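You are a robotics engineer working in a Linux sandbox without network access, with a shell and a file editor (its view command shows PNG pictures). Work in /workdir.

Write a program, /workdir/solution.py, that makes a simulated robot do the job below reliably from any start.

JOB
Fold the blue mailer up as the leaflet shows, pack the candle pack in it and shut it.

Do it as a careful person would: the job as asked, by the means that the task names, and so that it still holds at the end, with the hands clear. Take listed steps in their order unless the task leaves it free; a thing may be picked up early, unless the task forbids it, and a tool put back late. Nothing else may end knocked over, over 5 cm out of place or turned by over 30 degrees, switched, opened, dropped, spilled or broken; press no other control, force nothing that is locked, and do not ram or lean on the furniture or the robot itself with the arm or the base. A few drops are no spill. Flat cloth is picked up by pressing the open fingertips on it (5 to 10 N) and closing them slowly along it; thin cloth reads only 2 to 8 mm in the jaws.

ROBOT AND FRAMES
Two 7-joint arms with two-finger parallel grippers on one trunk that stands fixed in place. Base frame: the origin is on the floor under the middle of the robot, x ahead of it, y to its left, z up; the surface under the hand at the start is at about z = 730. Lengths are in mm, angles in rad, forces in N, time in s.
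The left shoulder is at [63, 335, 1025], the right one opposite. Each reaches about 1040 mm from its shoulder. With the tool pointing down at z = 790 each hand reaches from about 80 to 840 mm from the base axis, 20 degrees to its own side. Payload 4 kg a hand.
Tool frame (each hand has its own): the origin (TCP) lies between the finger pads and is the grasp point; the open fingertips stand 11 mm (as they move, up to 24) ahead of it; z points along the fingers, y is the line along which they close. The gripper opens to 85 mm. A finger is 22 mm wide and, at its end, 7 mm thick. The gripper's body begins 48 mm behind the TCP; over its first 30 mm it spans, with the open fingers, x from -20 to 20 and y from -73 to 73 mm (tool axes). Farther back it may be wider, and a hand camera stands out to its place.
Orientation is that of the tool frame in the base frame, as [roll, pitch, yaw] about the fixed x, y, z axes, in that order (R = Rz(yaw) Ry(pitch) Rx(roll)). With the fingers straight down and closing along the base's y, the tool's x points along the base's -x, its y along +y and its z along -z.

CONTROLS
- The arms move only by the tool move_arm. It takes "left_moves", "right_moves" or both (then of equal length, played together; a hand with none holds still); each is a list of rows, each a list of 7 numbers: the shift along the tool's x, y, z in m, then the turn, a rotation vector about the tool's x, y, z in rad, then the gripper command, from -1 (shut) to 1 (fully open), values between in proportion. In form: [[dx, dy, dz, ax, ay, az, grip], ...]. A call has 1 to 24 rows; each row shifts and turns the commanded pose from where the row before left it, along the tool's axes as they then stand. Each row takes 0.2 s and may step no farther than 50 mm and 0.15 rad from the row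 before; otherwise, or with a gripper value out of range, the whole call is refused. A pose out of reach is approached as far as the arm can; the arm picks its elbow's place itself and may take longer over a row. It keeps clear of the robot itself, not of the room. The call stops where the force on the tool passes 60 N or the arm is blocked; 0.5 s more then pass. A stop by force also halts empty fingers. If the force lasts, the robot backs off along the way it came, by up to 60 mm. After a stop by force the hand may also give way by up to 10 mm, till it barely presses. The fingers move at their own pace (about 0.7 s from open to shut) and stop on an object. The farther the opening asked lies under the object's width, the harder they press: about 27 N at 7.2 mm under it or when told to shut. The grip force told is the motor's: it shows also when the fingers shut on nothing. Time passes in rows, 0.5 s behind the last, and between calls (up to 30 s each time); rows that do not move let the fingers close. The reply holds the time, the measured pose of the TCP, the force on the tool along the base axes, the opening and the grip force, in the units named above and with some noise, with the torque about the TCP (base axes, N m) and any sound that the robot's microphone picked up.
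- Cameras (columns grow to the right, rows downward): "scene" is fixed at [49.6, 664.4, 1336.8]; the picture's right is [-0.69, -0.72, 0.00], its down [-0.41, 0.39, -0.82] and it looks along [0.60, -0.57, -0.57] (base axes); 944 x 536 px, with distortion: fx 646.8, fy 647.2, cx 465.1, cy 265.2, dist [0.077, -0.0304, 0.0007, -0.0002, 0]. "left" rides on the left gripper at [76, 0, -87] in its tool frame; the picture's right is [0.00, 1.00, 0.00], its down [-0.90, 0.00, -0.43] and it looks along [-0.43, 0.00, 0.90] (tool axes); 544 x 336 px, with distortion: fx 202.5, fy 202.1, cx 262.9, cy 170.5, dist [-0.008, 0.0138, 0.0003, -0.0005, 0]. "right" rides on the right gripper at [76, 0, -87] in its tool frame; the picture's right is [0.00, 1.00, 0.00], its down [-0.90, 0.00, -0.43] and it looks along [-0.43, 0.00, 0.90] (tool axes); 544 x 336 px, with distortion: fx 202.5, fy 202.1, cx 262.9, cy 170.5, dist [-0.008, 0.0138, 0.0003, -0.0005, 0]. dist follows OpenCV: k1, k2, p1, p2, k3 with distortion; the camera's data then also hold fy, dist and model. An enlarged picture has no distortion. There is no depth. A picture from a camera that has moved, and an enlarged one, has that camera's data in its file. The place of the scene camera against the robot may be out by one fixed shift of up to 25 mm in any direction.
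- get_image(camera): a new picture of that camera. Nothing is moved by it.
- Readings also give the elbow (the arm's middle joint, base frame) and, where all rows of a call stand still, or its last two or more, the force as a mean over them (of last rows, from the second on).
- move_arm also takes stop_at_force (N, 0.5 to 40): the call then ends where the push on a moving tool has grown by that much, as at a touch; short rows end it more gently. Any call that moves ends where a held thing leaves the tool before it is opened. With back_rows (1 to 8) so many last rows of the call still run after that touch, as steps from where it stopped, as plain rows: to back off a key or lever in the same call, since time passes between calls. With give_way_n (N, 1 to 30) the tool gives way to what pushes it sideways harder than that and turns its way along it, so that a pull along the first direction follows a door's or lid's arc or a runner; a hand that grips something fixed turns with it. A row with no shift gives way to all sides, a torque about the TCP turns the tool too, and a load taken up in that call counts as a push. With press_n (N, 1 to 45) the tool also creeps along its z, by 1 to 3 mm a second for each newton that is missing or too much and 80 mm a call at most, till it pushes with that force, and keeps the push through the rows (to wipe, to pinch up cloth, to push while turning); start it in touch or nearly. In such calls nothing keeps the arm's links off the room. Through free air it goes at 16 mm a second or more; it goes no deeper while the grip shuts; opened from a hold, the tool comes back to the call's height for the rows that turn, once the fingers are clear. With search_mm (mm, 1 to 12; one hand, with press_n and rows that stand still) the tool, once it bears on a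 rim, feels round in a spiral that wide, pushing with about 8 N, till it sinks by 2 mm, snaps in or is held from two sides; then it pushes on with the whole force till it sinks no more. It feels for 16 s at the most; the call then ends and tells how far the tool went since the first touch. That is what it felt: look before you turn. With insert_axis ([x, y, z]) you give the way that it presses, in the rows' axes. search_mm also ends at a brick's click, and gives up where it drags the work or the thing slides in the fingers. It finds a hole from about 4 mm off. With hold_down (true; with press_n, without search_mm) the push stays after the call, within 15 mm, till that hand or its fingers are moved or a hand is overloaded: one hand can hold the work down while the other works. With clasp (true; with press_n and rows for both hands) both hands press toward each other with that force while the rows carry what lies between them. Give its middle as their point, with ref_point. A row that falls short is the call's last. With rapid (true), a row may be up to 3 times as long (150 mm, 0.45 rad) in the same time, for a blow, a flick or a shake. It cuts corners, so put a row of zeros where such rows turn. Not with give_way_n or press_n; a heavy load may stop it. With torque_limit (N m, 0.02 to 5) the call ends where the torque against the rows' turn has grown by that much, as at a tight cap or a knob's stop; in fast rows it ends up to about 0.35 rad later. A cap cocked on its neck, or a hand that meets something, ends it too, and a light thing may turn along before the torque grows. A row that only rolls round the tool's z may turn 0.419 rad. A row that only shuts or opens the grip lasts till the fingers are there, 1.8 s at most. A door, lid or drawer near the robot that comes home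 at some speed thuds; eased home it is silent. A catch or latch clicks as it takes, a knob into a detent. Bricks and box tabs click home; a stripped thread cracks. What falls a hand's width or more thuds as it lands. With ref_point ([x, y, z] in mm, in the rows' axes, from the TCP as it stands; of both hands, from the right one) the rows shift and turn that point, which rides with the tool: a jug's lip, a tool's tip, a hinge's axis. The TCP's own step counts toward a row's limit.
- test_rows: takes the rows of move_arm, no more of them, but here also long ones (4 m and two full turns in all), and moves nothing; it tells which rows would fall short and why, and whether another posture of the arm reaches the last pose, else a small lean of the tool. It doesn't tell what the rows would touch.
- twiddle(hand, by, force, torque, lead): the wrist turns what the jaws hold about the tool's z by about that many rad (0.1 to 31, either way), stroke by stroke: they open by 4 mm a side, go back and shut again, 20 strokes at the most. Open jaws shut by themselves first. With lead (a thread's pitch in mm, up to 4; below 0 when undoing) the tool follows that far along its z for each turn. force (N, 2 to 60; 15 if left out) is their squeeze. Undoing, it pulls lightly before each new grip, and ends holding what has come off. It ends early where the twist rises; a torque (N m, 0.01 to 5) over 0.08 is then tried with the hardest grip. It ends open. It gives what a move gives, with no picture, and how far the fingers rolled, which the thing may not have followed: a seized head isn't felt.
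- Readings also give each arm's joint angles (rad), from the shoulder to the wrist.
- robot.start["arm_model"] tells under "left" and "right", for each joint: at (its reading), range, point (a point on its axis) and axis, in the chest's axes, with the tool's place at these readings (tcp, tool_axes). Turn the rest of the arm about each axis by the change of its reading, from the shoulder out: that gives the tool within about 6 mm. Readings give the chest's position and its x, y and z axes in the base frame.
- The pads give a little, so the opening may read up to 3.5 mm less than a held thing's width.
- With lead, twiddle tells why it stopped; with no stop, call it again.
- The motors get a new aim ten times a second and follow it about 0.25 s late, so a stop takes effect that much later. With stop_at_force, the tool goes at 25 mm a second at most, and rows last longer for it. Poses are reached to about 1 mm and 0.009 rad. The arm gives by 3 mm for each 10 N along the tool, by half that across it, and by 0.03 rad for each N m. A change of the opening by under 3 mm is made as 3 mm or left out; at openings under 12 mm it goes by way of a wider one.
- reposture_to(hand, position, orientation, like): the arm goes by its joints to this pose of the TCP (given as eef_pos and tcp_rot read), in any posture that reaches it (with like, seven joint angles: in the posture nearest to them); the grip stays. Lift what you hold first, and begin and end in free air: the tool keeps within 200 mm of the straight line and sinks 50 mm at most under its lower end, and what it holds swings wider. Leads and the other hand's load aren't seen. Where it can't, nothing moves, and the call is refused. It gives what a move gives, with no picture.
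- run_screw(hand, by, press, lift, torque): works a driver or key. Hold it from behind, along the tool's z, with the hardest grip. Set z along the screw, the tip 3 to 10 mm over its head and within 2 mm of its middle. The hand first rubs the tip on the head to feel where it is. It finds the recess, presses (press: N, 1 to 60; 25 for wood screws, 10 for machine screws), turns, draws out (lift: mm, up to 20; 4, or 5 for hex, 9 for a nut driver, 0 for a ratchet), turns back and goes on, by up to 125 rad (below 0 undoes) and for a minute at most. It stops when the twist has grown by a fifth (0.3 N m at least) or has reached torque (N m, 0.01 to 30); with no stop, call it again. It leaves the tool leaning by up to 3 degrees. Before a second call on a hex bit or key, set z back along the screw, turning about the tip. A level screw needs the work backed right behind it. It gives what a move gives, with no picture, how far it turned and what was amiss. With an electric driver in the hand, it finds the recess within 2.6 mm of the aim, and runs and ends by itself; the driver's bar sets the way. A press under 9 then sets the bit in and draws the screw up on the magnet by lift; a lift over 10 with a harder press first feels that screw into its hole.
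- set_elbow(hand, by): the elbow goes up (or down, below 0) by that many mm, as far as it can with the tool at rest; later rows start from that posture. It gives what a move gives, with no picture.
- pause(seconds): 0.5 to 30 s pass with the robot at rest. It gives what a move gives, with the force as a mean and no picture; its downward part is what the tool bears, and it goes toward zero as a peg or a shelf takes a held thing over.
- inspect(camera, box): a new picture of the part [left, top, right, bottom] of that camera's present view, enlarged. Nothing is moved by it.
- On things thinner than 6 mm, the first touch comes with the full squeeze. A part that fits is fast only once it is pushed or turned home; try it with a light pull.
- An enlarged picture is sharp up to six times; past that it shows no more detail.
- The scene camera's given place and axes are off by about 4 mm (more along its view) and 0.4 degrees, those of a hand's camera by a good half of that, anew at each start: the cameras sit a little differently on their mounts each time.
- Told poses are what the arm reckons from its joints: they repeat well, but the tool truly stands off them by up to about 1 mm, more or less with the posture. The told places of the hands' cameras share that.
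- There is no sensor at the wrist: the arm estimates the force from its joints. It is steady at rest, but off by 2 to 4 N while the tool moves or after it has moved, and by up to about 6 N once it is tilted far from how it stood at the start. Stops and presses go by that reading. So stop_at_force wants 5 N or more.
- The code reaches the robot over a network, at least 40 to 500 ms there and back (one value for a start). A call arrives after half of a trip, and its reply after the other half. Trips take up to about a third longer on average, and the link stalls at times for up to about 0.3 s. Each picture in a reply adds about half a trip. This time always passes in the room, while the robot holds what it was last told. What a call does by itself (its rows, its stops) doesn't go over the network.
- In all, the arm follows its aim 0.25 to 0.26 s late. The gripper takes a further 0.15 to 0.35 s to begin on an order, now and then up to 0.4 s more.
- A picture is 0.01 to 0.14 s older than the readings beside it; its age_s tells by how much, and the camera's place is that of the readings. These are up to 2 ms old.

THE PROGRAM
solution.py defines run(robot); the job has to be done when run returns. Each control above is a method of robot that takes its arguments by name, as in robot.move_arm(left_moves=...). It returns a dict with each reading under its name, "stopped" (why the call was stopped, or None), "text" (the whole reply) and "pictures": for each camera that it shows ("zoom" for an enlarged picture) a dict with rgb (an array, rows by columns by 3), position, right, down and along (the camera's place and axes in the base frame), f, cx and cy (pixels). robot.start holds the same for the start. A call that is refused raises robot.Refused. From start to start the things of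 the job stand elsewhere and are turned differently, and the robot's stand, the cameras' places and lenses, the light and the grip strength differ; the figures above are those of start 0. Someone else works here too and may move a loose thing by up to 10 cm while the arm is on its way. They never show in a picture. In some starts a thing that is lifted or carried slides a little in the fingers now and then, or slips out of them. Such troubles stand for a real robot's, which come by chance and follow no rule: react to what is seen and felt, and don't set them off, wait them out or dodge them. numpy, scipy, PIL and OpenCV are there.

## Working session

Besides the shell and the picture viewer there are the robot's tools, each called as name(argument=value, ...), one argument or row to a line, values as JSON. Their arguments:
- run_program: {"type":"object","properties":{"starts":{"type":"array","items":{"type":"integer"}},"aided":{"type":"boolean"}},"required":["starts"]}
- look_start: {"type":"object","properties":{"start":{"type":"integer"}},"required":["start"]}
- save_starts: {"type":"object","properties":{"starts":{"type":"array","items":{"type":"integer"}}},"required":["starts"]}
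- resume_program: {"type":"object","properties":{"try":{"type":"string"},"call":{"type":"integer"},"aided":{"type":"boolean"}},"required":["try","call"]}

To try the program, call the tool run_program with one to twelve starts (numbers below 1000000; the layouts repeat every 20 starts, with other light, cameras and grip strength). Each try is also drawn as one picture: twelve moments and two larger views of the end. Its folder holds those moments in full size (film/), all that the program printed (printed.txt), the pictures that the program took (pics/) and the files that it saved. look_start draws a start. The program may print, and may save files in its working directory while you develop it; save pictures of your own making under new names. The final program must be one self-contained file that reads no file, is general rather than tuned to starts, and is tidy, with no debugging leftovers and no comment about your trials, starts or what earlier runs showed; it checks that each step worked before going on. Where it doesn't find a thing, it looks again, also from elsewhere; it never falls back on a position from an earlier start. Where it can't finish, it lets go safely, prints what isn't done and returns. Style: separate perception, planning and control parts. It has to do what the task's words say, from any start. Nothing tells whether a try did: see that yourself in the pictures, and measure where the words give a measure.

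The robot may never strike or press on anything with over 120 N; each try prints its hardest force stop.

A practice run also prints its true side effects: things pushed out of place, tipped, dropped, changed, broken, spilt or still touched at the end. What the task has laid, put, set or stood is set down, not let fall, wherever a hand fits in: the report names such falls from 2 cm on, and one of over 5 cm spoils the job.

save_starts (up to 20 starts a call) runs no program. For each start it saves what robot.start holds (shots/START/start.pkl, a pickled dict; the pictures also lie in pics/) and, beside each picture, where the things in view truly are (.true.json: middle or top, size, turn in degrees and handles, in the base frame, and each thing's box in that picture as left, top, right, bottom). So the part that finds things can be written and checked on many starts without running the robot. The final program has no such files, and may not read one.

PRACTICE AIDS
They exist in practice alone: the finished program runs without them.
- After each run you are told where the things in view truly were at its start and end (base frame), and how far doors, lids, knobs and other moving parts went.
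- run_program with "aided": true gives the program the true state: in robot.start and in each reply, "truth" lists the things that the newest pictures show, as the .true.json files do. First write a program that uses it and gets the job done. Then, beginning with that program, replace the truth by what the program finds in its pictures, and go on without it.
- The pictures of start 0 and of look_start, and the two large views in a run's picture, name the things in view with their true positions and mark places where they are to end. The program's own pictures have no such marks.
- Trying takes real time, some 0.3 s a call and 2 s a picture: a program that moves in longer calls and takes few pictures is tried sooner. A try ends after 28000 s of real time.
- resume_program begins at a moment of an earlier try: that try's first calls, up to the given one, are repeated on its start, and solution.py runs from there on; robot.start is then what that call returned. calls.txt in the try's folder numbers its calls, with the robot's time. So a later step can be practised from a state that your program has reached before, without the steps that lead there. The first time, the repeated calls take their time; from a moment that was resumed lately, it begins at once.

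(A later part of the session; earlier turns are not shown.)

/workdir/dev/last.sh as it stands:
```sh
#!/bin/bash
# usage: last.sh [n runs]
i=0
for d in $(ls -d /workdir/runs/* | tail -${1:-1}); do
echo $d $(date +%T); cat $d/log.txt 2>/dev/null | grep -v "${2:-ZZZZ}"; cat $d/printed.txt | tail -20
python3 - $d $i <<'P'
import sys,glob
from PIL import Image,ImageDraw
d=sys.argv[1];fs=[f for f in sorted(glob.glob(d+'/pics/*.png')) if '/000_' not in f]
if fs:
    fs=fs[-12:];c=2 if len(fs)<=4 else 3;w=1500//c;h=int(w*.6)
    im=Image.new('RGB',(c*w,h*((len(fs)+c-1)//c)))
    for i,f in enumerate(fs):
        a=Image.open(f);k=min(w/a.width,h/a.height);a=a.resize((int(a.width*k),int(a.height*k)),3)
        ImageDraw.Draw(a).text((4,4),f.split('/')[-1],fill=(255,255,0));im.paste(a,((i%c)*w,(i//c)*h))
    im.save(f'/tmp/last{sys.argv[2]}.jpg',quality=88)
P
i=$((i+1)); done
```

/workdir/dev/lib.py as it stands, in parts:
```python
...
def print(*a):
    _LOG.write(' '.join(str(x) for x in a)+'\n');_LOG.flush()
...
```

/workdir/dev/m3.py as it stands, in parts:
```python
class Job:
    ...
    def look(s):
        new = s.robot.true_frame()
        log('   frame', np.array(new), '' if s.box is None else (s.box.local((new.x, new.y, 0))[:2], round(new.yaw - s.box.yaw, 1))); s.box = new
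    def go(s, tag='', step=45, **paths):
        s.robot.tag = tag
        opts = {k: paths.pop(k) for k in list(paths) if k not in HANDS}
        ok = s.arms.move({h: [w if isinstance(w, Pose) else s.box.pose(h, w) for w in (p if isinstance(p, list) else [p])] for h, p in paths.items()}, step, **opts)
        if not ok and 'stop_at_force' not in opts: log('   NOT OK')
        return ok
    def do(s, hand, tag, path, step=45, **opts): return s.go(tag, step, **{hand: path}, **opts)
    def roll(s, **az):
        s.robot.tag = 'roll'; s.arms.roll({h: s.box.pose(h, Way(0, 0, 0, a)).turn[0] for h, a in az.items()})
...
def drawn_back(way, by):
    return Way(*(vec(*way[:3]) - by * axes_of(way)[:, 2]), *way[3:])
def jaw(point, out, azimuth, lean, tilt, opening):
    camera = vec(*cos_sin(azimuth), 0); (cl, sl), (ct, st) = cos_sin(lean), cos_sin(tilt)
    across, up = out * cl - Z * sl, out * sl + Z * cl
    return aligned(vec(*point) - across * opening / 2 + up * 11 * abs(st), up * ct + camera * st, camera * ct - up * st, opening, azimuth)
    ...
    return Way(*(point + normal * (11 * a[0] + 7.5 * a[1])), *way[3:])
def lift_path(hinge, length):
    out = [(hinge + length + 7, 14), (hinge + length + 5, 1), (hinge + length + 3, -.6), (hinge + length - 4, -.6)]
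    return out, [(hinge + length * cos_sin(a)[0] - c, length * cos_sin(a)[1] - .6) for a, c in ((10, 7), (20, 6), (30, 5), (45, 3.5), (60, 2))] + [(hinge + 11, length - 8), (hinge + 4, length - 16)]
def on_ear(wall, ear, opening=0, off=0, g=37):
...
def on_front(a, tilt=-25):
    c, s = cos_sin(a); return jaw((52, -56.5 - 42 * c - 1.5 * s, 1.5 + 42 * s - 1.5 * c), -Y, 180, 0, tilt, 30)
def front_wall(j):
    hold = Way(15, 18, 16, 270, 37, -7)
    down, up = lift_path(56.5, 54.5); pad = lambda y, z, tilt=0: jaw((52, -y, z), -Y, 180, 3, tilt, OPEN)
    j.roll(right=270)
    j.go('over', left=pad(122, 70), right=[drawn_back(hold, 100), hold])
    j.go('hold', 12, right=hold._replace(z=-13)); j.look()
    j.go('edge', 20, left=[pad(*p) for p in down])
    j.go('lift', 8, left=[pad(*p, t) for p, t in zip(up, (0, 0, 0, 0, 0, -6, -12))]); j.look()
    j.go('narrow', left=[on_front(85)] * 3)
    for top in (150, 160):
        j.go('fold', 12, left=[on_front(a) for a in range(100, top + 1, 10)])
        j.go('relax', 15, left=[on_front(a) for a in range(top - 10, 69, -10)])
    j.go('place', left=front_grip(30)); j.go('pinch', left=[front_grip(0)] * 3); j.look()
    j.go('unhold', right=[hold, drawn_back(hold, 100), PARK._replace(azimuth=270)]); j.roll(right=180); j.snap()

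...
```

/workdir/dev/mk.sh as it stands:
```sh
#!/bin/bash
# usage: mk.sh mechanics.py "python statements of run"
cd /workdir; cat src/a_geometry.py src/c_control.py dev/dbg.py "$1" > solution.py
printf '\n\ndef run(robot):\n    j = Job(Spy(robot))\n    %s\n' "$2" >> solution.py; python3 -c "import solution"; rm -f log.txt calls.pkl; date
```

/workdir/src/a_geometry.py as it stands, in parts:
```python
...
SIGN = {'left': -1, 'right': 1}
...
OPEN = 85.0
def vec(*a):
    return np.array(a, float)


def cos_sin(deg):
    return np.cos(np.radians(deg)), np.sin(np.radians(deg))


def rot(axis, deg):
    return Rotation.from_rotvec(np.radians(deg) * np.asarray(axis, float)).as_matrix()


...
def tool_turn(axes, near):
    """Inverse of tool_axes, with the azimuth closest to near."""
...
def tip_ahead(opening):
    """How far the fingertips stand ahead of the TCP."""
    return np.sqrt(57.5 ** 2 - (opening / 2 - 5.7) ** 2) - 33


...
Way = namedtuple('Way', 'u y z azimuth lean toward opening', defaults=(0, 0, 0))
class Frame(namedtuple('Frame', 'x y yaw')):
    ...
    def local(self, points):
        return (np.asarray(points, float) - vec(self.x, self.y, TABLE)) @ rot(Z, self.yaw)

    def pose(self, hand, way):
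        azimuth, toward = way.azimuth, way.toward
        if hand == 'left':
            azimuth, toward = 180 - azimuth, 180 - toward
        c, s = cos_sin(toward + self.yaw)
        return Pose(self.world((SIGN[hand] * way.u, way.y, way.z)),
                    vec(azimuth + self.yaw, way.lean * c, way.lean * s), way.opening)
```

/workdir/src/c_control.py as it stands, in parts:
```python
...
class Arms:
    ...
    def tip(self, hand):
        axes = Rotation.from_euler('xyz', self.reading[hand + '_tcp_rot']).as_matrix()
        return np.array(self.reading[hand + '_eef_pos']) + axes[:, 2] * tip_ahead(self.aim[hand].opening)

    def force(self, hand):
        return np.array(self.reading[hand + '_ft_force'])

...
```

resume_program(
  try="runs/017_start4",
  call=16,
  aided=true,
)

```text
start 4: the program ran to its end; ended at 149 s after 55 calls; force stops 0; side effects: none; picture: runs/018_start4/film.png
truly, at the start (base frame, mm): blue mailer middle [478.0, 100.0, 731.0], turned -66.0 degrees; candle pack middle [644.0, -190.0, 748.0], turned -6.0 degrees; blue mailer inside top [482.0, 102.0, 733.0], turned -66.0 degrees; cooker leg middle [510.0, -315.0, 798.0], turned -90.0 degrees; cooker leg middle [555.0, -315.0, 798.0], turned -90.0 degrees; cooker leg middle [600.0, -315.0, 798.0], turned -90.0 degrees; cooker leg middle [645.0, -315.0, 798.0], turned -90.0 degrees; blue mailer right inner wall middle [554.0, -68.0, 731.0], turned to 0.0 degrees (shut 90.0, open 0.0); blue mailer right wall top middle [541.0, -41.0, 731.0], turned to 0.0 degrees (shut 90.0, open 0.0); blue mailer right front ear middle [451.0, -41.0, 731.0], turned to -0.0 degrees (shut 90.0, open 0.0); blue mailer right outer wall middle [529.0, -13.0, 731.0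], turned to -0.0 degrees (shut 90.0, open 0.0); blue mailer left back ear middle [506.0, 241.0, 731.0], turned to 0.0 degrees (shut 90.0, open 0.0); wick knob middle [427.0, -355.0, 739.0], turned 90.0 degrees; blue mailer left outer wall middle [428.0, 213.0, 731.0], turned to -0.0 degrees (shut 90.0, open 0.0); blue mailer back wall middle [555.0, 134.0, 731.0], turned to -0.0 degrees (shut 90.0, open 0.0); blue mailer left wall top middle [416.0, 241.0, 731.0], turned to 0.0 degrees (shut 90.0, open 0.0)
truly, at the end (base frame, mm): blue mailer middle [414.0, 111.0, 731.0], turned -93.0 degrees; candle pack middle [644.0, -190.0, 748.0], turned -6.0 degrees; blue mailer inside top [418.0, 111.0, 733.0], turned -93.0 degrees; blue mailer left back ear middle [487.0, 225.0, 755.0], turned to -4.9 degrees (shut 90.0, open 0.0); blue mailer left wall top middle [421.0, 266.0, 732.0], turned to 0.0 degrees (shut 90.0, open 0.0); blue mailer front wall middle [330.0, 116.0, 732.0], turned to 0.0 degrees (shut 90.0, open 0.0); blue mailer left inner wall middle [423.0, 296.0, 732.0], turned to 0.0 degrees (shut 90.0, open 0.0); blue mailer left outer wall middle [420.0, 235.0, 732.0], turned to 0.0 degrees (shut 90.0, open 0.0); blue mailer left lid wing middle [512.0, 211.0, 836.0], turned to -0.1 degrees (shut 90.0, open 0.0); blue mailer back wall middle [479.0, 108.0, 758.0], turned to 70.6 degrees (shut 90.0, open 0.0); blue mailer left front ear middle [337.0, 233.0, 732.0], turned to 1.1 degrees (shut 90.0, open 0.0); blue mailer lid middle [506.0, 107.0, 835.0], turned to 0.3 degrees (shut 90.0, open 0.0); blue mailer right outer wall middle [407.0, -12.0, 732.0], turned to 0.0 degrees (shut 90.0, open 0.0); blue mailer right front ear middle [325.0, -2.0, 732.0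], turned to 0.4 degrees (shut 90.0, open 0.0); blue mailer right back ear middle [474.0, -9.0, 756.0], turned to -2.5 degrees (shut 90.0, open 0.0); link bar middle [562.0, 413.0, 748.0], turned -90.0 degrees
truly, parts that move: blue mailer right inner wall turns from 90 (shut) to 0 (open) degrees: 0 at the start, 0 to 0 on the way, 0 at the end; blue mailer right wall top turns from 90 (shut) to 0 (open) degrees: 0 at the start, 0 to 0 on the way, 0 at the end; blue mailer right front ear turns from 90 (shut) to 0 (open) degrees: -0 at the start, -0 to 0.4 on the way, 0.4 at the end; blue mailer right outer wall turns from 90 (shut) to 0 (open) degrees: -0 at the start, -0 to 0.5 on the way, 0 at the end; blue mailer left back ear turns from 90 (shut) to 0 (open) degrees: 0 at the start, -26.2 to 90.2 on the way, -4.9 at the end; blue mailer left outer wall turns from 90 (shut) to 0 (open) degrees: -0 at the start, -0.6 to 0.2 on the way, 0 at the end; blue mailer back wall turns from 90 (shut) to 0 (open) degrees: -0 at the start, -0 to 144.6 on the way, 70.6 at the end; blue mailer left wall top turns from 90 (shut) to 0 (open) degrees: 0 at the start, 0 to 0.1 on the way, 0 at the end
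```

```bash
cd /workdir && dev/last.sh | cut -c1-250 | head -14; grep -n "edge\|lift\|hold" runs/011_start4*/log.txt | cut -c1-220 | head -20; grep -n "def \|go(" dev/e5.py | head -30
```

```text
/workdir/runs/018_start4 06:26:36
   frame [489.   93.4 -89.3] 
[1] roll t=46.9 R(192,34,150) F(2,-1,0) q[-23,69,-85,81,47,75,127] 
[2] over t=49.2 L(52,-80,73) F(-0,-0,1) w84.9 q[-12,49,-64,116,61,54,4] R(15,17,16) F(2,-0,-0) q[-10,74,-66,100,78,28,97] -> bw=74 fw=1
[3] hold t=50.6 R(15,18,4) F(8,-6,30) q[-10,76,-65,100,80,26,96] -> bm=(-1,0,1|0,0)
   frame [489.4  94.1 -89.1] (array([-0.7,  0.4]), np.float64(0.2))
[4] edge t=52.5 L(51,-68,2) F(1,-5,1) w85.0 q[-7,57,-55,116,71,48,-2] -> bm=(0,1,1|0,0)
[5] lift t=56.0 L(51,-19,44) F(-0,-2,1) w84.9 q[-22,58,-64,111,65,45,15] -> bm=(-1,2,1|-1,0) bw=73 fw=0
   frame [491.   95.  -89.6] (array([-0.9,  1.6]), np.float64(-0.5))
[6] narrow t=57.6 L(51,-47,49) F(-0,0,-1) w30.3 q[-36,64,-72,116,60,40,26] 
[7] fold t=59.5 L(50,-7,29) F(1,-2,1) w30.3 q[-34,69,-70,109,61,43,30] 
[8] relax t=61.8 L(52,-58,46) F(1,2,-1) w30.3 q[-36,63,-71,118,61,38,24] 
[9] fold t=64.1 L(50,-3,23) F(0,-1,2) w30.3 q[-34,69,-70,108,61,43,31] 
[10] relax t=66.8 L(51,-58,46) F(1,-1,-0) w30.3 q[-36,63,-71,118,62,38,23] 
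runs/011_start4/log.txt:6:start i=2.5 z0=-0.6 lean=3 at [ 0.6 -0.3] fw 0.0 F [-5.5  2.3] hold [-7.8 21.9] 
runs/011_start4/log.txt:7:paused at [ 0.7 -0.3] fw 0.0 F [-5.3  2.2] hold [-7.5 22.1] 
runs/011_start4/log.txt:8:  z=0 at [ 1.5 -0.1] fw 0.0 F [-4.6  1.6] hold [-7.  22.1] 
runs/011_start4/log.txt:9:  z=0.7 at [1.4 0.3] fw 0.6 F [-4.5  0.9] hold [-7.  21.9] 
runs/011_start4/log.txt:10:  z=1.5 at [1.6 0.8] fw 1.1 F [-5.6  1.4] hold [-6.8 22.1] 
runs/011_start4/log.txt:11:  z=2.5 at [1.8 1.6] fw 1.7 F [-5.9  1.4] hold [-6.4 21.8] 
runs/011_start4/log.txt:12:  z=3.5 at [2.2 3.1] fw 3.3 F [-5.8 -2.2] hold [-6.  21.7] 
runs/011_start4/log.txt:13:  z=5 at [2.3 4.4] fw 4.7 F [-4.8 -2.7] hold [-5.7 21.5] 
runs/011_start4/log.txt:14:  z=7 at [2.7 6.3] fw 6.5 F [-5.3 -3.3] hold [-5.4 21.9] 
runs/011_start4/log.txt:15:  z=9 at [5.6 9.5] fw 0.2 F [-0.5  0.9] hold [-5.4 21.8] 
runs/011_start4/log.txt:16:paused at [5.4 9.4] fw 0.2 F [-0.6  1. ] hold [-5.3 21.4] 
runs/011_start4/log.txt:18:start i=5 z0=-0.6 lean=3 at [ 1.3 -0.8] fw 0.0 F [-8.8  0.5] hold [-3.4 20.3] 
runs/011_start4/log.txt:19:paused at [ 1.4 -0.9] fw 0.0 F [-8.6  0.1] hold [-3.4 20.6] 
runs/011_start4/log.txt:20:  z=0 at [ 1.5 -0.8] fw 0.1 F [-8.1 -1. ] hold [-3.3 20.7] 
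runs/011_start4/log.txt:21:  z=0.7 at [ 1.6 -0.7] fw 0.1 F [-8.1 -1.2] hold [-3.3 20.4] 
runs/011_start4/log.txt:22:  z=1.5 at [2.1 0.7] fw 1.2 F [-7.7 -0.6] hold [-2.6 20.2] 
runs/011_start4/log.txt:23:  z=2.5 at [2.2 1.6] fw 2.2 F [-8.7 -1.2] hold [-2.4 20.4] 
runs/011_start4/log.txt:24:  z=3.5 at [2.3 2.3] fw 2.9 F [-8.5 -1.5] hold [-2.2 20.1] 
runs/011_start4/log.txt:25:  z=5 at [2.7 4. ] fw 4.8 F [-7.3 -1.5] hold [-2.2 20. ] 
runs/011_start4/log.txt:26:  z=7 at [3.4 5.9] fw 6.6 F [-9.1 -2.5] hold [-1.4 19.6] 
1:def mk(hp,u,R,w=0,off=7.):
3:    def Q(s,z): return (hp+u*(s+off)+Z*z,R,w)
4:    def P(a,r,z0=0):
8:def catch(b,Q,L,i,h='left',z=-1.8):
9:    b.go(**{h:[Q(L+4,12),Q(L+4,z)]},v=12)
10:    b.go(**{h:[Q(L,z),Q(L-i,z)]},v=2,tag='catch')
11:def series(b,Q,P,L,angs,h='left'):
13:    b.go(**{h:Q(L+5,r-3)},v=20,tag='rel')
15:        b.go(**{h:[Q(L*.7,r-12),P(80,r),P(90,r)]+[P(x,r) for x in range(105,a,15)]+[P(a,r)]},v=20,tag=f'to {a}')
16:        b.go(**{h:[P(x,r) for x in range(a-15,89,-15)]+[Q(L*.7,r)]},v=20,tag='rel')
17:def v0(b):
21:    b.go(left=Q(60,60),right=((30,5,30),RR,0))
22:    b.go(right=((30,5,2),),v=15)
24:    b.go(left=[P(a,L-3.5,-1.8) for a in (4,8,14,20)],tag='20')
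25:    b.go(left=[P(a,L-4.5,-1.8) for a in (30,40,50,60)],tag='60')
26:    b.go(left=[P(70,L-7),P(80,L-10),P(90,L-14)],tag='90')
28:def v2(b):
32:    b.go(left=Q(122,60),right=((-10,0,30),RR,0))
33:    b.go(right=((-10,0,-2),),v=15)
35:    b.go(left=[P(a,r,-1.8) for a,r in ((2,113),(5,112),(10,110),(15,107))],tag='15')
37:        b.go(left=P(a,r),v=8,tag=f'{a}')
39:    b.go(left=[P(90,70),Q(60,60),Q(125,50)],v=20,tag='rel');b.snap()
40:def v4(b):
44:    b.go(left=Q(60,60),right=((20,-80,30),RR,0))
45:    b.go(right=((20,-80,-2),),v=15)
47:    b.go(left=[P(a,L-3.5,-1.8) for a in (4,8,14,20)],tag='20')
48:    b.go(left=[P(a,L-4.5,-1.8) for a in (30,40,50,60)],tag='60')
49:    b.go(left=[P(70,L-7),P(80,L-10),P(90,L-14)],tag='90')
51:def run(robot):
```

```bash
cd /workdir && sed -n 14,22p runs/018_start4/calls.txt | cut -c1-150; cat > /tmp/x.py <<'E'
def probe(j):
    pad = lambda y, z, tilt=0: jaw((52, -y, z), -Y, 180, 3, tilt, OPEN)
    j.arms.aim['right'] = j.box.pose('right', Way(15, 18, -13, 270, 37, -7)); j.arms.aim['left'] = j.box.pose('left', pad(122, 70))
    j.go('edge', 20, left=[pad(118, 14), pad(116, 1), pad(114, -.6)])
    for y, z in ((110, -.6), (107, -.6), (105.5, 1), (104.5, 3), (104, 6), (103.2, 9), (102.5, 13), (101.7, 18)):
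        j.go(f'{y} {z}', 8, left=pad(y, z), right=j.arms.aim['right']); j.look()
E
cat dev/m3.py /tmp/x.py > /tmp/m.py; dev/mk.sh /tmp/m.py "probe(j)"
```

```text
14 41.4 s move_arm
15 43.1 s move_arm
16 45.2 s move_arm
17 46.9 s move_arm
18 49.2 s move_arm
19 50.6 s move_arm
20 52.5 s move_arm
21 56.0 s move_arm
22 57.6 s move_arm
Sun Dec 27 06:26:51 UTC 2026
```

resume_program(
  try="runs/018_start4",
  call=19,
  aided=true,
)

```text
start 4: the program ran to its end; ended at 60 s after 9 calls; force stops 0; side effects: cb box is still touched; picture: runs/019_start4/film.png
truly, at the start (base frame, mm): blue mailer middle [478.0, 100.0, 731.0], turned -66.0 degrees; candle pack middle [644.0, -190.0, 748.0], turned -6.0 degrees; blue mailer inside top [482.0, 102.0, 733.0], turned -66.0 degrees; cooker leg middle [510.0, -315.0, 798.0], turned -90.0 degrees; cooker leg middle [555.0, -315.0, 798.0], turned -90.0 degrees; cooker leg middle [600.0, -315.0, 798.0], turned -90.0 degrees; cooker leg middle [645.0, -315.0, 798.0], turned -90.0 degrees; blue mailer right inner wall middle [554.0, -68.0, 731.0], turned to 0.0 degrees (shut 90.0, open 0.0); blue mailer right wall top middle [541.0, -41.0, 731.0], turned to 0.0 degrees (shut 90.0, open 0.0); blue mailer right front ear middle [451.0, -41.0, 731.0], turned to -0.0 degrees (shut 90.0, open 0.0); blue mailer right outer wall middle [529.0, -13.0, 731.0], turned to -0.0 degrees (shut 90.0, open 0.0); blue mailer left back ear middle [506.0, 241.0, 731.0], turned to 0.0 degrees (shut 90.0, open 0.0); wick knob middle [427.0, -355.0, 739.0], turned 90.0 degrees; blue mailer left outer wall middle [428.0, 213.0, 731.0], turned to -0.0 degrees (shut 90.0, open 0.0); blue mailer back wall middle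 [555.0, 134.0, 731.0], turned to -0.0 degrees (shut 90.0, open 0.0); blue mailer left wall top middle [416.0, 241.0, 731.0], turned to 0.0 degrees (shut 90.0, open 0.0)
truly, at the end (base frame, mm): blue mailer middle [492.0, 95.0, 731.0], turned -90.0 degrees; candle pack middle [644.0, -190.0, 748.0], turned -6.0 degrees; blue mailer inside top [496.0, 95.0, 733.0], turned -90.0 degrees; blue mailer back wall middle [557.0, 95.0, 758.0], turned to 73.1 degrees (shut 90.0, open 0.0); blue mailer front wall middle [409.0, 96.0, 732.0], turned to 0.1 degrees (shut 90.0, open 0.0); blue mailer left front ear middle [410.0, 213.0, 732.0], turned to 1.1 degrees (shut 90.0, open 0.0); blue mailer right outer wall middle [492.0, -28.0, 732.0], turned to 0.5 degrees (shut 90.0, open 0.0); blue mailer left outer wall middle [493.0, 219.0, 732.0], turned to 0.3 degrees (shut 90.0, open 0.0); blue mailer right back ear middle [558.0, -22.0, 756.0], turned to -5.0 degrees (shut 90.0, open 0.0); blue mailer lid middle [580.0, 95.0, 837.0], turned to 0.6 degrees (shut 90.0, open 0.0); blue mailer left wall top middle [493.0, 250.0, 732.0], turned to 0.0 degrees (shut 90.0, open 0.0); blue mailer right wall top middle [491.0, -59.0, 732.0], turned to 0.0 degrees (shut 90.0, open 0.0); blue mailer right front ear middle [409.0, -21.0, 732.0], turned to 0.4 degrees (shut 90.0, open 0.0); blue mailer right lid wing middle [580.0, -10.0, 838.0], turned to 0.1 degrees (shut 90.0, open 0.0); blue mailer left back ear middle [555.0, 212.0, 757.0], turned to 5.7 degrees (shut 90.0, open 0.0); blue mailer left inner wall middle [493.0, 280.0, 732.0], turned to 0.0 degrees (shut 90.0, open 0.0)
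truly, parts that move: blue mailer right inner wall turns from 90 (shut) to 0 (open) degrees: 0 at the start, 0 to 0 on the way, 0 at the end; blue mailer right wall top turns from 90 (shut) to 0 (open) degrees: 0 at the start, 0 to 0 on the way, 0 at the end; blue mailer right front ear turns from 90 (shut) to 0 (open) degrees: -0 at the start, -0 to 0.4 on the way, 0.4 at the end; blue mailer right outer wall turns from 90 (shut) to 0 (open) degrees: -0 at the start, -0 to 0.5 on the way, 0.5 at the end; blue mailer left back ear turns from 90 (shut) to 0 (open) degrees: 0 at the start, 0 to 5.9 on the way, 5.7 at the end; blue mailer left outer wall turns from 90 (shut) to 0 (open) degrees: -0 at the start, -0 to 0.3 on the way, 0.3 at the end; blue mailer back wall turns from 90 (shut) to 0 (open) degrees: -0 at the start, -0 to 74 on the way, 73.1 at the end; blue mailer left wall top turns from 90 (shut) to 0 (open) degrees: 0 at the start, 0 to 0 on the way, 0 at the end
```

```bash
cd /workdir && dev/last.sh | cut -c1-250 | sed 's/ q\[[^]]*\]//g'
```

```text
/workdir/runs/019_start4 06:28:32
   frame [489.4  94.1 -89.1] 
[1] edge t=52.3 L(50,-73,3) F(-0,-0,1) w84.9 -> bm=(0,1,1|0,0)
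[2] 110 -0.6 t=53.2 L(51,-68,3) F(-1,-1,-0) w84.9 R(15,17,4) F(8,-6,29) 
   frame [489.6  94.1 -89.1] (array([0. , 0.2]), np.float64(-0.0))
[3] 107 -0.6 t=54.1 L(51,-68,2) F(0,-6,1) w85.0 R(15,17,4) F(8,-6,29) 
   frame [489.7  94.5 -89.2] (array([-0.4,  0.1]), np.float64(-0.1))
[4] 105.5 1 t=55.0 L(51,-67,3) F(1,-7,-1) w85.0 R(15,18,4) F(7,-6,29) -> bm=(-1,0,1|0,0) fw=2
   frame [490.3  94.6 -89.5] (array([-0.1,  0.6]), np.float64(-0.2))
[5] 104.5 3 t=56.0 L(51,-68,5) F(3,-9,-1) w85.0 R(15,17,4) F(7,-5,28) -> bm=(0,1,1|-1,0) fw=4
   frame [490.6  94.8 -89.5] (array([-0.2,  0.2]), np.float64(-0.0))
[6] 104 6 t=56.9 L(51,-67,8) F(2,-8,-3) w85.0 R(15,18,4) F(6,-5,28) -> fw=7
   frame [491.2  95.1 -89.6] (array([-0.2,  0.7]), np.float64(-0.2))
[7] 103.2 9 t=57.9 L(50,-62,12) F(0,-1,-0) w84.9 R(15,18,4) F(6,-4,28) -> bm=(0,1,1|-0,0) bw=73 fw=0
   frame [492.3  95.1 -90.3] (array([-0.1,  1. ]), np.float64(-0.7))
[8] 102.5 13 t=58.9 L(51,-61,16) F(0,-2,-3) w84.9 R(15,17,4) F(6,-4,28) 
   frame [492.3  95.1 -90.3] (array([0., 0.]), np.float64(0.0))
[9] 101.7 18 t=59.9 L(50,-60,21) F(-1,-2,-1) w84.9 R(15,17,4) F(6,-4,28) 
   frame [492.3  95.3 -90.3] (array([-0.2,  0. ]), np.float64(0.0))
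```

```bash
cd /workdir && cat > /tmp/t7.py <<'E'
import pickle,sys
exec(open('src/a_geometry.py').read())
np.set_printoptions(precision=2,suppress=True,linewidth=160)
f=open(sys.argv[1]+'/calls.pkl','rb')
while 1:
    try: n,kw,r=pickle.load(f)
    except EOFError: break
    if 'left_eef_pos' not in r: continue
    R=Rotation.from_euler('xyz',r['left_tcp_rot']).as_matrix();t=np.array(r['left_eef_pos'])+R[:,2]*tip_ahead(85)
    T={x['name']:x for x in r['truth']};fw=T.get('blue mailer front wall',{})
    print([t+s*R[:,1]*42.5-vec(0,0,730) for s in (1,-1)],tool_turn(R,-90),r['left_ft_force'],fw.get('now'),fw.get('pivot'))
E
python3 /tmp/t7.py runs/019_start4; sed -n 18,50p runs/011_start4/log.txt | cut -c1-120; cat dev/e6.py | head -50
```

```text
[array([373.2 , 142.51,   0.67]), array([458.09, 143.44,   4.8 ])] [-89.38  -2.79   0.14] [-0.3, -0.2, 1.2] 1.3 [433.0, 93.0, 731.0]
[array([377.8 , 143.31,   0.67]), array([462.69, 144.24,   4.8 ])] [-89.38  -2.79   0.14] [-1.4, -1.1, -0.2] 1.3 [433.0, 93.0, 731.0]
[array([378.26, 143.41,   0.39]), array([463.16, 144.34,   4.27])] [-89.38  -2.61   0.14] [-5.6, 0.3, 0.7] 1.3 [433.0, 94.0, 731.0]
[array([379.23, 144.29,   1.38]), array([464.15, 145.05,   5.08])] [-89.49  -2.5    0.15] [-7.3, 0.6, -1.0] 2.5 [434.0, 94.0, 731.0]
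[array([379.8 , 144.89,   3.16]), array([464.73, 145.47,   6.7 ])] [-89.61  -2.38   0.1 ] [-9.2, 2.8, -1.0] 4.2 [434.0, 94.0, 731.0]
[array([380.83, 145.29,   5.68]), array([465.75, 145.87,   9.38])] [-89.61  -2.5    0.1 ] [-8.3, 2.1, -2.9] 6.8 [435.0, 95.0, 731.0]
[array([386.48, 145.23,   9.91]), array([471.38, 144.99,  13.95])] [-90.17  -2.73   0.47] [-1.5, 0.1, -0.4] 0.1 [436.0, 96.0, 731.0]
[array([389.17, 146.51,  14.25]), array([474.07, 145.68,  18.21])] [-90.57  -2.66   0.54] [-2.1, 0.4, -2.6] 0.1 [436.0, 96.0, 731.0]
[array([390.07, 146.31,  19.15]), array([474.97, 145.48,  23.11])] [-90.57  -2.66   0.54] [-2.0, -1.1, -1.1] 0.1 [436.0, 96.0, 731.0]
start i=5 z0=-0.6 lean=3 at [ 1.3 -0.8] fw 0.0 F [-8.8  0.5] hold [-3.4 20.3] 
paused at [ 1.4 -0.9] fw 0.0 F [-8.6  0.1] hold [-3.4 20.6] 
  z=0 at [ 1.5 -0.8] fw 0.1 F [-8.1 -1. ] hold [-3.3 20.7] 
  z=0.7 at [ 1.6 -0.7] fw 0.1 F [-8.1 -1.2] hold [-3.3 20.4] 
  z=1.5 at [2.1 0.7] fw 1.2 F [-7.7 -0.6] hold [-2.6 20.2] 
  z=2.5 at [2.2 1.6] fw 2.2 F [-8.7 -1.2] hold [-2.4 20.4] 
  z=3.5 at [2.3 2.3] fw 2.9 F [-8.5 -1.5] hold [-2.2 20.1] 
  z=5 at [2.7 4. ] fw 4.8 F [-7.3 -1.5] hold [-2.2 20. ] 
  z=7 at [3.4 5.9] fw 6.6 F [-9.1 -2.5] hold [-1.4 19.6] 
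  z=9 at [3.7 7.5] fw 8.3 F [-6.3 -3. ] hold [-1.5 19.9] 
paused at [3.8 7.9] fw 8.7 F [-6.3 -3.2] hold [-1.2 19.8] 
def scan(b,cases,mode):
    log=b.log; b.log=lambda *a:None
    for lean,z0,i,c in cases:
        d=b.refit()
        if mode=='back': R=tool(180,lean,-90);w=0;off=7;dz=7*abs(cs(lean)[1])
        if mode=='pad': R=tool(180,lean,-90);w=85;off=-42.5*cs(lean)[0];dz=49.5*cs(lean)[1]
        if mode=='side': R=tool(90,lean,-90);w=0;off=11;dz=8*abs(cs(lean)[1])
        def Q(s,z): return (V(-25,-56.5-s-off,z+dz),R,w)
        def P(a,r): return Q(r*cs(a)[0],z0+r*cs(a)[1])
        L=54.5
        b.go(left=[Q(L+6,9),Q(L+3,z0+2),Q(L+2,z0),Q(L,z0),Q(L-i/2,z0),Q(L-i,z0)],v=20)
        t1=b.tip('left')-Q(L,0)[0];F1=b.F('left')
        b.go(left=[P(2,L-i-c*.3),P(5,L-i-c*.6),P(9,L-i-c),P(14,L-i-c)])
        fw=[t['now'] for t in b.r['truth'] if t['name'].endswith('front wall')]
        print(f'moved {d}| lean {lean} z0 {z0} i {i} c {c}: at {t1[1:]} F{F1[1:]} -> fw {fw} F{b.F("left")[1:]} hold {b.F("right")[2]:.0f}')
def run(robot):
    b=Bot(robot); b.refit()
    mode={502:'back',338:'pad',428:'side'}[int(b.r['left_eef_pos'][0])]
    b.roll(left=90 if mode=='side' else 180,right=0)
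    b.go(left=((-25,-110,60),None,85 if mode=='pad' else 0),right=((35,0,30),tool(0,35,15),0))
    b.go(right=((35,0,0),),v=15);b.snap(at=(0,-80,0),size=100)
    if mode=='back': C=[(l,z,i,1) for l,z in ((0,-.4),(0,.4),(-10,-.8),(5,-.6)) for i in (1,2.2,3.5)]+[(0,-.4,2.2,0),(0,-.4,2.2,3),(-25,-1.2,2.2,1)]
    if mode=='pad': C=[(l,z,i,1) for l,z in ((3,-.6),(3,.3),(8,-.8),(15,-1)) for i in (1,2.2,3.5)]+[(3,-.6,2.2,0),(3,-.6,2.2,3),(3,-1.5,2.2,1)]
    if mode=='side': C=[(l,z,i,1) for l,z in ((0,-.4),(-15,-.6),(-30,-.6)) for i in (1,2.2,3.5)]
    scan(b,C,mode)
```

```bash
cd /workdir && cat > /tmp/x.py <<'E'
def probe(j):
    global log
    L = log; log = lambda *a: None
    hold = Way(15, 18, -13, 270, 37, -7)
    j.arms.aim['right'] = j.box.pose('right', hold); j.arms.aim['left'] = j.box.pose('left', jaw((52, -122, 70), -Y, 180, 3, 0, OPEN))
    first = True
    for dh, lean, z0, i, c, tilt in (((4, -7), 3, -.6, 4, 3, 0), ((4, -7), 3, -2.5, 4, 3, 0), ((4, -7), 3, -2.5, 6, 3, 0), ((4, -7), 3, -.6, 6, 3, 0), ((4, -7), 3, -2.5, 3, 1, 0), ((4, -7), 2.3, -2.5, 4, 3, 0), ((4, -7), 6, -2.5, 4, 3, 0), ((4, -7), 3, -2.5, 4, 3, -10), ((0, 0), 3, -2.5, 4, 3, 0), ((0, 0), 3, -.6, 4, 3, 0)):
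        pad = lambda y, z: jaw((52, -y, z), -Y, 180, lean, tilt, OPEN)
        j.go('', 20, left=[pad(120, 14)], right=hold._replace(u=15 + dh[0], y=18 + dh[1])); old = j.box; j.look(); h = j.arms.force('right') @ rot(Z, j.box.yaw)
        j.go('', 20, left=[pad(116, 2), pad(114, z0), pad(111 - i, z0)]); F = j.arms.force('left') @ rot(Z, j.box.yaw); t = j.box.local(j.arms.tip('left'))
        j.go('', 8, left=[pad(56.5 + 54.5 * cos_sin(a)[0] - i - c, 54.5 * cos_sin(a)[1] - .6) for a in (10, 16)])
        fw = j.robot.all['blue mailer front wall']['now']; F2 = j.arms.force('left') @ rot(Z, j.box.yaw)
        L(dh, lean, z0, i, c, tilt, 'moved', old.local((j.box.x, j.box.y, 0))[:2], round(j.box.yaw - old.yaw, 1), 'hold', h, 'F', F, 'z', round(t[2] - 42.5 * cos_sin(lean)[1], 1), '-> fw', fw, F2)
        j.go('', 20, left=[pad(112, 14), pad(120, 16)])
E
cat dev/m3.py /tmp/x.py > /tmp/m.py; dev/mk.sh /tmp/m.py "probe(j)"
```

```text
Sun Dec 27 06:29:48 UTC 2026
```

resume_program(
  try="runs/018_start4",
  call=19,
  aided=true,
)

```text
start 4: the program ran to its end; ended at 99 s after 40 calls; force stops 0; side effects: cb box is still touched; picture: runs/020_start4/film.png
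truly, at the start (base frame, mm): blue mailer middle [478.0, 100.0, 731.0], turned -66.0 degrees; candle pack middle [644.0, -190.0, 748.0], turned -6.0 degrees; blue mailer inside top [482.0, 102.0, 733.0], turned -66.0 degrees; cooker leg middle [510.0, -315.0, 798.0], turned -90.0 degrees; cooker leg middle [555.0, -315.0, 798.0], turned -90.0 degrees; cooker leg middle [600.0, -315.0, 798.0], turned -90.0 degrees; cooker leg middle [645.0, -315.0, 798.0], turned -90.0 degrees; blue mailer right inner wall middle [554.0, -68.0, 731.0], turned to 0.0 degrees (shut 90.0, open 0.0); blue mailer right wall top middle [541.0, -41.0, 731.0], turned to 0.0 degrees (shut 90.0, open 0.0); blue mailer right front ear middle [451.0, -41.0, 731.0], turned to -0.0 degrees (shut 90.0, open 0.0); blue mailer right outer wall middle [529.0, -13.0, 731.0], turned to -0.0 degrees (shut 90.0, open 0.0); blue mailer left back ear middle [506.0, 241.0, 731.0], turned to 0.0 degrees (shut 90.0, open 0.0); wick knob middle [427.0, -355.0, 739.0], turned 90.0 degrees; blue mailer left outer wall middle [428.0, 213.0, 731.0], turned to -0.0 degrees (shut 90.0, open 0.0); blue mailer back wall middle [555.0, 134.0, 731.0], turned to -0.0 degrees (shut 90.0, open 0.0); blue mailer left wall top middle [416.0, 241.0, 731.0], turned to 0.0 degrees (shut 90.0, open 0.0)
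truly, at the end (base frame, mm): blue mailer middle [500.0, 96.0, 731.0], turned -94.0 degrees; candle pack middle [644.0, -190.0, 748.0], turned -6.0 degrees; blue mailer inside top [504.0, 96.0, 733.0], turned -94.0 degrees; blue mailer front wall middle [416.0, 103.0, 731.0], turned to 0.0 degrees (shut 90.0, open 0.0); blue mailer back wall middle [565.0, 92.0, 758.0], turned to 70.5 degrees (shut 90.0, open 0.0); blue mailer left front ear middle [426.0, 219.0, 732.0], turned to 1.0 degrees (shut 90.0, open 0.0); blue mailer right outer wall middle [490.0, -27.0, 732.0], turned to 0.9 degrees (shut 90.0, open 0.0); blue mailer right back ear middle [558.0, -25.0, 755.0], turned to -5.0 degrees (shut 90.0, open 0.0); blue mailer left outer wall middle [509.0, 220.0, 732.0], turned to 0.3 degrees (shut 90.0, open 0.0); blue mailer lid middle [592.0, 90.0, 835.0], turned to 0.5 degrees (shut 90.0, open 0.0); blue mailer right wall top middle [488.0, -57.0, 732.0], turned to -0.1 degrees (shut 90.0, open 0.0); blue mailer right front ear middle [408.0, -14.0, 732.0], turned to 0.4 degrees (shut 90.0, open 0.0); blue mailer left wall top middle [511.0, 250.0, 732.0], turned to -0.0 degrees (shut 90.0, open 0.0); blue mailer right lid wing middle [585.0, -15.0, 836.0], turned to 0.1 degrees (shut 90.0, open 0.0); blue mailer left back ear middle [571.0, 209.0, 757.0], turned to 5.3 degrees (shut 90.0, open 0.0); blue mailer right inner wall middle [486.0, -88.0, 733.0], turned to -0.0 degrees (shut 90.0, open 0.0)
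truly, parts that move: blue mailer right inner wall turns from 90 (shut) to 0 (open) degrees: 0 at the start, 0 to 0 on the way, -0 at the end; blue mailer right wall top turns from 90 (shut) to 0 (open) degrees: 0 at the start, -0.1 to 0 on the way, -0.1 at the end; blue mailer right front ear turns from 90 (shut) to 0 (open) degrees: -0 at the start, -0 to 0.4 on the way, 0.4 at the end; blue mailer right outer wall turns from 90 (shut) to 0 (open) degrees: -0 at the start, -0 to 1 on the way, 0.9 at the end; blue mailer left back ear turns from 90 (shut) to 0 (open) degrees: 0 at the start, 0 to 5.9 on the way, 5.3 at the end; blue mailer left outer wall turns from 90 (shut) to 0 (open) degrees: -0 at the start, -0 to 0.4 on the way, 0.3 at the end; blue mailer back wall turns from 90 (shut) to 0 (open) degrees: -0 at the start, -0 to 74 on the way, 70.5 at the end; blue mailer left wall top turns from 90 (shut) to 0 (open) degrees: 0 at the start, 0 to 0 on the way, -0 at the end
```

```bash
cd /workdir && dev/last.sh | cut -c1-250 | sed 's/ q\[[^]]*\]//g'
```

```text
/workdir/runs/020_start4 06:34:22
   frame [489.4  94.1 -89.1] 
(4, -7) 3 -0.6 4 3 0 moved [0. 0.] 0.0 hold [-1.4  4.5 25.7] F [ 1.5 -8.1  0.8] z -0.3 -> fw 14.3 [-0.9 -8.7 -4.5]
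(4, -7) 3 -2.5 4 3 0 moved [-0.1  0.3] -0.4 hold [-1.8  4.5 25.3] F [-0.5 -6.4  4. ] z -0.8 -> fw 14.3 [-0.1 -8.3 -4.8]
(4, -7) 3 -2.5 6 3 0 moved [0.  0.1] -0.1 hold [-1.6  4.2 25.3] F [-1.2 -8.9  3. ] z -0.8 -> fw 13.2 [-1.4 -8.2 -3.3]
(4, -7) 3 -0.6 6 3 0 moved [0.3 1.3] -0.9 hold [ 0.1  4.7 24. ] F [-0.8 -9.   0. ] z -0.1 -> fw 0.0 [ 0.9 -2.6  0.2]
(4, -7) 3 -2.5 3 1 0 moved [-0.   1.5] -0.9 hold [ 1.6  3.9 24.6] F [-0.8 -2.8  2.9] z -0.6 -> fw 0.0 [-1.4 -0.7 -1.3]
(4, -7) 2.3 -2.5 4 3 0 moved [0. 0.] 0.0 hold [ 2.4  3.3 26. ] F [ 0.1 -7.2  4.2] z -1.0 -> fw 0.0 [-1.2 -1.3 -0.6]
(4, -7) 6 -2.5 4 3 0 moved [-0.   0.8] -0.6 hold [ 2.1  2.9 25.1] F [ 0.4 -5.4  7.3] z -0.8 -> fw 13.3 [-0.2 -8.7 -4.5]
(4, -7) 3 -2.5 4 3 -10 moved [-0.1  0.6] -0.3 hold [ 1.6  3.5 25.6] F [-2.  -8.1  4.7] z 1.1 -> fw 0.0 [-0.4  0.4  0.5]
(0, 0) 3 -2.5 4 3 0 moved [-0.7  1.3] -0.6 hold [11.2 -7.2 29.8] F [ 1.4 -8.8  5.7] z -0.9 -> fw 0.0 [ 0.8 -2.7 -0.3]
(0, 0) 3 -0.6 4 3 0 moved [-1.1  2.3] -0.7 hold [ 8.8 -4.  29.6] F [ 0.7 -7.3  1.7] z -0.5 -> fw 0.0 [-1.  -1.8 -0.7]
```

```bash
cd /workdir && cat >> dev/m3.py <<'E'
def bear(j, hand, goal, rounds=3):
    """moves the aim until the hand feels the force goal (u, Y, Z)"""
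    goal = rot(Z, j.box.yaw) @ (vec(*goal) * vec(SIGN[hand], 1, 1))
    for _ in range(rounds):
        miss = j.arms.force(hand) - goal
        if np.linalg.norm(miss) < 4: break
        aim = j.arms.aim[hand]; j.do(hand, 'bear', aim._replace(tip=aim.tip + miss * vec(.45, .5, .6)), 6)
E
cat > /tmp/x.py <<'E'
def probe(j):
    global log
    j.arms.aim['right'] = j.box.pose('right', Way(15, 18, -13, 270, 37, -7)); j.arms.aim['left'] = j.box.pose('left', jaw((52, -122, 70), -Y, 180, 3, 0, OPEN))
    bear(j, 'right', (0, 5, 42))
    L = log; log = lambda *a: None
    for lean, z0, i, c in ((3, -2, 5, 3), (3, -2, 7, 3), (3, -.6, 7, 3), (5, -2, 7, 3), (3, -2, 4, 3), (3, -2, 6, 3), (5, -2, 5, 3), (3, -2, 6, 3), (3, -2, 8, 1), (3, -2, 5, 3)):
        pad = lambda y, z: jaw((48, -y, z), -Y, 180, lean, 0, OPEN)
        j.go('', 20, left=[pad(120, 14)]); old = j.box; j.look(); h = j.arms.force('right') @ rot(Z, j.box.yaw)
        j.go('', 20, left=[pad(116, 2), pad(114, z0), pad(111 - i, z0)]); F = j.arms.force('left') @ rot(Z, j.box.yaw); t = j.box.local(j.arms.tip('left'))
        j.go('', 8, left=[pad(56.5 + 54.5 * cos_sin(a)[0] - i - c, 54.5 * cos_sin(a)[1] - .6) for a in (10, 16)])
        fw = j.robot.all['blue mailer front wall']['now']; F2 = j.arms.force('left') @ rot(Z, j.box.yaw)
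        L(lean, z0, i, c, 'moved', old.local((j.box.x, j.box.y, 0))[:2], round(j.box.yaw - old.yaw, 1), 'hold', h, 'F', F, 'z', round(t[2] - 42.5 * cos_sin(lean)[1], 1), '-> fw', fw, F2)
        j.go('', 20, left=[pad(112, 14), pad(120, 16)])
E
cat dev/m3.py /tmp/x.py > /tmp/m.py; dev/mk.sh /tmp/m.py "probe(j)"
```

```text
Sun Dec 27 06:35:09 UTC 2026
```

resume_program(
  try="runs/018_start4",
  call=19,
  aided=true,
)

```text
start 4: the program ran to its end; ended at 100 s after 42 calls; force stops 0; side effects: cb box is still touched; picture: runs/021_start4/film.png
truly, at the start (base frame, mm): blue mailer middle [478.0, 100.0, 731.0], turned -66.0 degrees; candle pack middle [644.0, -190.0, 748.0], turned -6.0 degrees; blue mailer inside top [482.0, 102.0, 733.0], turned -66.0 degrees; cooker leg middle [510.0, -315.0, 798.0], turned -90.0 degrees; cooker leg middle [555.0, -315.0, 798.0], turned -90.0 degrees; cooker leg middle [600.0, -315.0, 798.0], turned -90.0 degrees; cooker leg middle [645.0, -315.0, 798.0], turned -90.0 degrees; blue mailer right inner wall middle [554.0, -68.0, 731.0], turned to 0.0 degrees (shut 90.0, open 0.0); blue mailer right wall top middle [541.0, -41.0, 731.0], turned to 0.0 degrees (shut 90.0, open 0.0); blue mailer right front ear middle [451.0, -41.0, 731.0], turned to -0.0 degrees (shut 90.0, open 0.0); blue mailer right outer wall middle [529.0, -13.0, 731.0], turned to -0.0 degrees (shut 90.0, open 0.0); blue mailer left back ear middle [506.0, 241.0, 731.0], turned to 0.0 degrees (shut 90.0, open 0.0); wick knob middle [427.0, -355.0, 739.0], turned 90.0 degrees; blue mailer left outer wall middle [428.0, 213.0, 731.0], turned to -0.0 degrees (shut 90.0, open 0.0); blue mailer back wall middle [555.0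, 134.0, 731.0], turned to -0.0 degrees (shut 90.0, open 0.0); blue mailer left wall top middle [416.0, 241.0, 731.0], turned to 0.0 degrees (shut 90.0, open 0.0)
truly, at the end (base frame, mm): blue mailer middle [491.0, 94.0, 731.0], turned -91.0 degrees; candle pack middle [644.0, -190.0, 748.0], turned -6.0 degrees; blue mailer inside top [495.0, 94.0, 733.0], turned -91.0 degrees; blue mailer front wall middle [407.0, 95.0, 733.0], turned to 2.7 degrees (shut 90.0, open 0.0); blue mailer back wall middle [555.0, 94.0, 758.0], turned to 73.7 degrees (shut 90.0, open 0.0); blue mailer left front ear middle [410.0, 212.0, 733.0], turned to 1.1 degrees (shut 90.0, open 0.0); blue mailer right outer wall middle [490.0, -29.0, 732.0], turned to 0.2 degrees (shut 90.0, open 0.0); blue mailer right back ear middle [556.0, -24.0, 756.0], turned to -5.0 degrees (shut 90.0, open 0.0); blue mailer left outer wall middle [492.0, 218.0, 732.0], turned to 0.2 degrees (shut 90.0, open 0.0); blue mailer lid middle [578.0, 93.0, 837.0], turned to 0.6 degrees (shut 90.0, open 0.0); blue mailer right wall top middle [490.0, -60.0, 732.0], turned to 0.0 degrees (shut 90.0, open 0.0); blue mailer right front ear middle [407.0, -22.0, 733.0], turned to 0.4 degrees (shut 90.0, open 0.0); blue mailer left wall top middle [492.0, 248.0, 732.0], turned to 0.0 degrees (shut 90.0, open 0.0); blue mailer left back ear middle [554.0, 211.0, 757.0], turned to 5.8 degrees (shut 90.0, open 0.0); blue mailer right inner wall middle [489.0, -91.0, 732.0], turned to 0.0 degrees (shut 90.0, open 0.0); blue mailer left inner wall middle [493.0, 279.0, 732.0], turned to 0.0 degrees (shut 90.0, open 0.0)
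truly, parts that move: blue mailer right inner wall turns from 90 (shut) to 0 (open) degrees: 0 at the start, 0 to 0 on the way, 0 at the end; blue mailer right wall top turns from 90 (shut) to 0 (open) degrees: 0 at the start, 0 to 0 on the way, 0 at the end; blue mailer right front ear turns from 90 (shut) to 0 (open) degrees: -0 at the start, -0 to 0.4 on the way, 0.4 at the end; blue mailer right outer wall turns from 90 (shut) to 0 (open) degrees: -0 at the start, -0 to 0.2 on the way, 0.2 at the end; blue mailer left back ear turns from 90 (shut) to 0 (open) degrees: 0 at the start, 0 to 5.9 on the way, 5.8 at the end; blue mailer left outer wall turns from 90 (shut) to 0 (open) degrees: -0 at the start, -0 to 0.2 on the way, 0.2 at the end; blue mailer back wall turns from 90 (shut) to 0 (open) degrees: -0 at the start, -0 to 74 on the way, 73.7 at the end; blue mailer left wall top turns from 90 (shut) to 0 (open) degrees: 0 at the start, 0 to 0 on the way, 0 at the end
```

```bash
cd /workdir && dev/last.sh | cut -c1-250 | sed 's/ q\[[^]]*\]//g'
```

```text
/workdir/runs/021_start4 06:39:10
   frame [489.4  94.1 -89.1] 
[1] bear t=51.7 R(15,17,4) F(6,-0,38) 
[2] bear t=52.6 R(15,17,5) F(0,3,40) 
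3 -2 5 3 moved [0. 0.] 0.0 hold [ 0.2  3.1 39.8] F [-1.1 -5.7  4.1] z -0.9 -> fw 15.6 [  0.3 -11.5  -3.6]
3 -2 7 3 moved [0.1 0.2] -0.2 hold [ 0.1  2.9 39.9] F [ 0.3 -8.9  4.8] z -0.8 -> fw 14.7 [  1.8 -13.8  -0.8]
3 -0.6 7 3 moved [-0.1  0.2] -0.2 hold [ 0.1  3.2 39.7] F [  0.  -10.4   1.6] z 0.1 -> fw 14.7 [  0.2 -14.7  -2.7]
5 -2 7 3 moved [0.  0.4] -0.1 hold [ 0.2  3.3 39.7] F [ -0.2 -10.    6.3] z -1.2 -> fw 15.5 [ -0.9 -14.4  -2.4]
3 -2 4 3 moved [0.2 0.2] -0.2 hold [ 0.   3.6 39.4] F [-1.5 -7.3  2.4] z -0.6 -> fw 15.5 [  0.9 -11.   -2. ]
3 -2 6 3 moved [-0.1  0. ] -0.0 hold [ 0.2  3.4 39.7] F [-0.2 -8.8  5.7] z -0.9 -> fw 15.6 [ -0.3 -13.2  -1.3]
5 -2 5 3 moved [-0. -0.] -0.3 hold [ 0.4  3.4 39.8] F [ 0.  -9.9  4.2] z -0.8 -> fw 15.8 [  0.  -12.2  -3.7]
3 -2 6 3 moved [0.  0.2] -0.1 hold [ 0.3  3.3 39.7] F [ 0.3 -9.4  5.2] z -1.0 -> fw 16.1 [  1.1 -14.9  -1.2]
3 -2 8 1 moved [-0.   0.2] -0.1 hold [ 0.2  3.7 39.7] F [  0.6 -12.4   6.7] z -1.1 -> fw 16.3 [  0.4 -13.1  -3.1]
3 -2 5 3 moved [-0.1  0.4] -0.1 hold [ 0.2  3.9 39.6] F [ 0.5 -9.5  6.6] z -1.0 -> fw 16.2 [ -0.9 -13.   -3.2]
```

```bash
cd /workdir
python3 - <<'E'
s=open('dev/m3.py').read()
s=s.replace("""def lift_path(hinge, length):
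    out = [(hinge + length + 7, 14), (hinge + length + 5, 1), (hinge + length + 3, -.6), (hinge + length - 4, -.6)]
    return out, [(hinge + length * cos_sin(a)[0] - c, length * cos_sin(a)[1] - .6) for a, c in ((10, 7), (20, 6), (30, 5), (45, 3.5), (60, 2))]""","""def lift_path(hinge, length, bite=4.5):
    out = [(hinge + length + 7, 14), (hinge + length + 5, 1), (hinge + length + 3, -1.5), (hinge + length - bite, -1.5)]
    return out, [(hinge + length * cos_sin(a)[0] - c * (bite + 3), length * cos_sin(a)[1] - .6) for a, c in ((10, 1), (20, .88), (30, .72), (45, .5), (60, .28))]""")
s=s.replace("lift_path(56.5, 54.5)","lift_path(56.5, 54.5, 6)").replace("jaw((52, -y, z)","jaw((48, -y, z)")
s=s.replace("""    j.roll(right=270)
    j.go('over', left=pad(122, 70), right=[drawn_back(hold, 100), hold])
    j.go('hold', 12, right=hold._replace(z=-13)); j.look()""","""    if fresh:
        j.roll(right=270)
        j.go('over', left=pad(122, 70), right=[drawn_back(hold, 100), hold])
        j.go('hold', 12, right=hold._replace(u=18, y=13, z=-13))
    else: j.arms.aim['right'] = j.box.pose('right', Way(15, 18, -13, 270, 37, -7))
    bear(j, 'right', (0, 5, 42)); j.look()""").replace("def front_wall(j):","def front_wall(j, fresh=True):")
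s=s.replace("    j.go('narrow', left=[on_front(85)] * 3)","    assert j.robot.T['fw'] > 50\n    j.go('narrow', left=[on_front(85)] * 3)")
open('dev/m3.py','w').write(s)
E
dev/mk.sh dev/m3.py "front_wall(j,0); ears(j,'right'); hand_over(j,'right'); ears(j,'left',(160,155)); j.go('press', 8, right=front_grip(0, 25)); side_lift(j,'left'); side_roll(j,'left')"
```

```text
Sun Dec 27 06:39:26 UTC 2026
```

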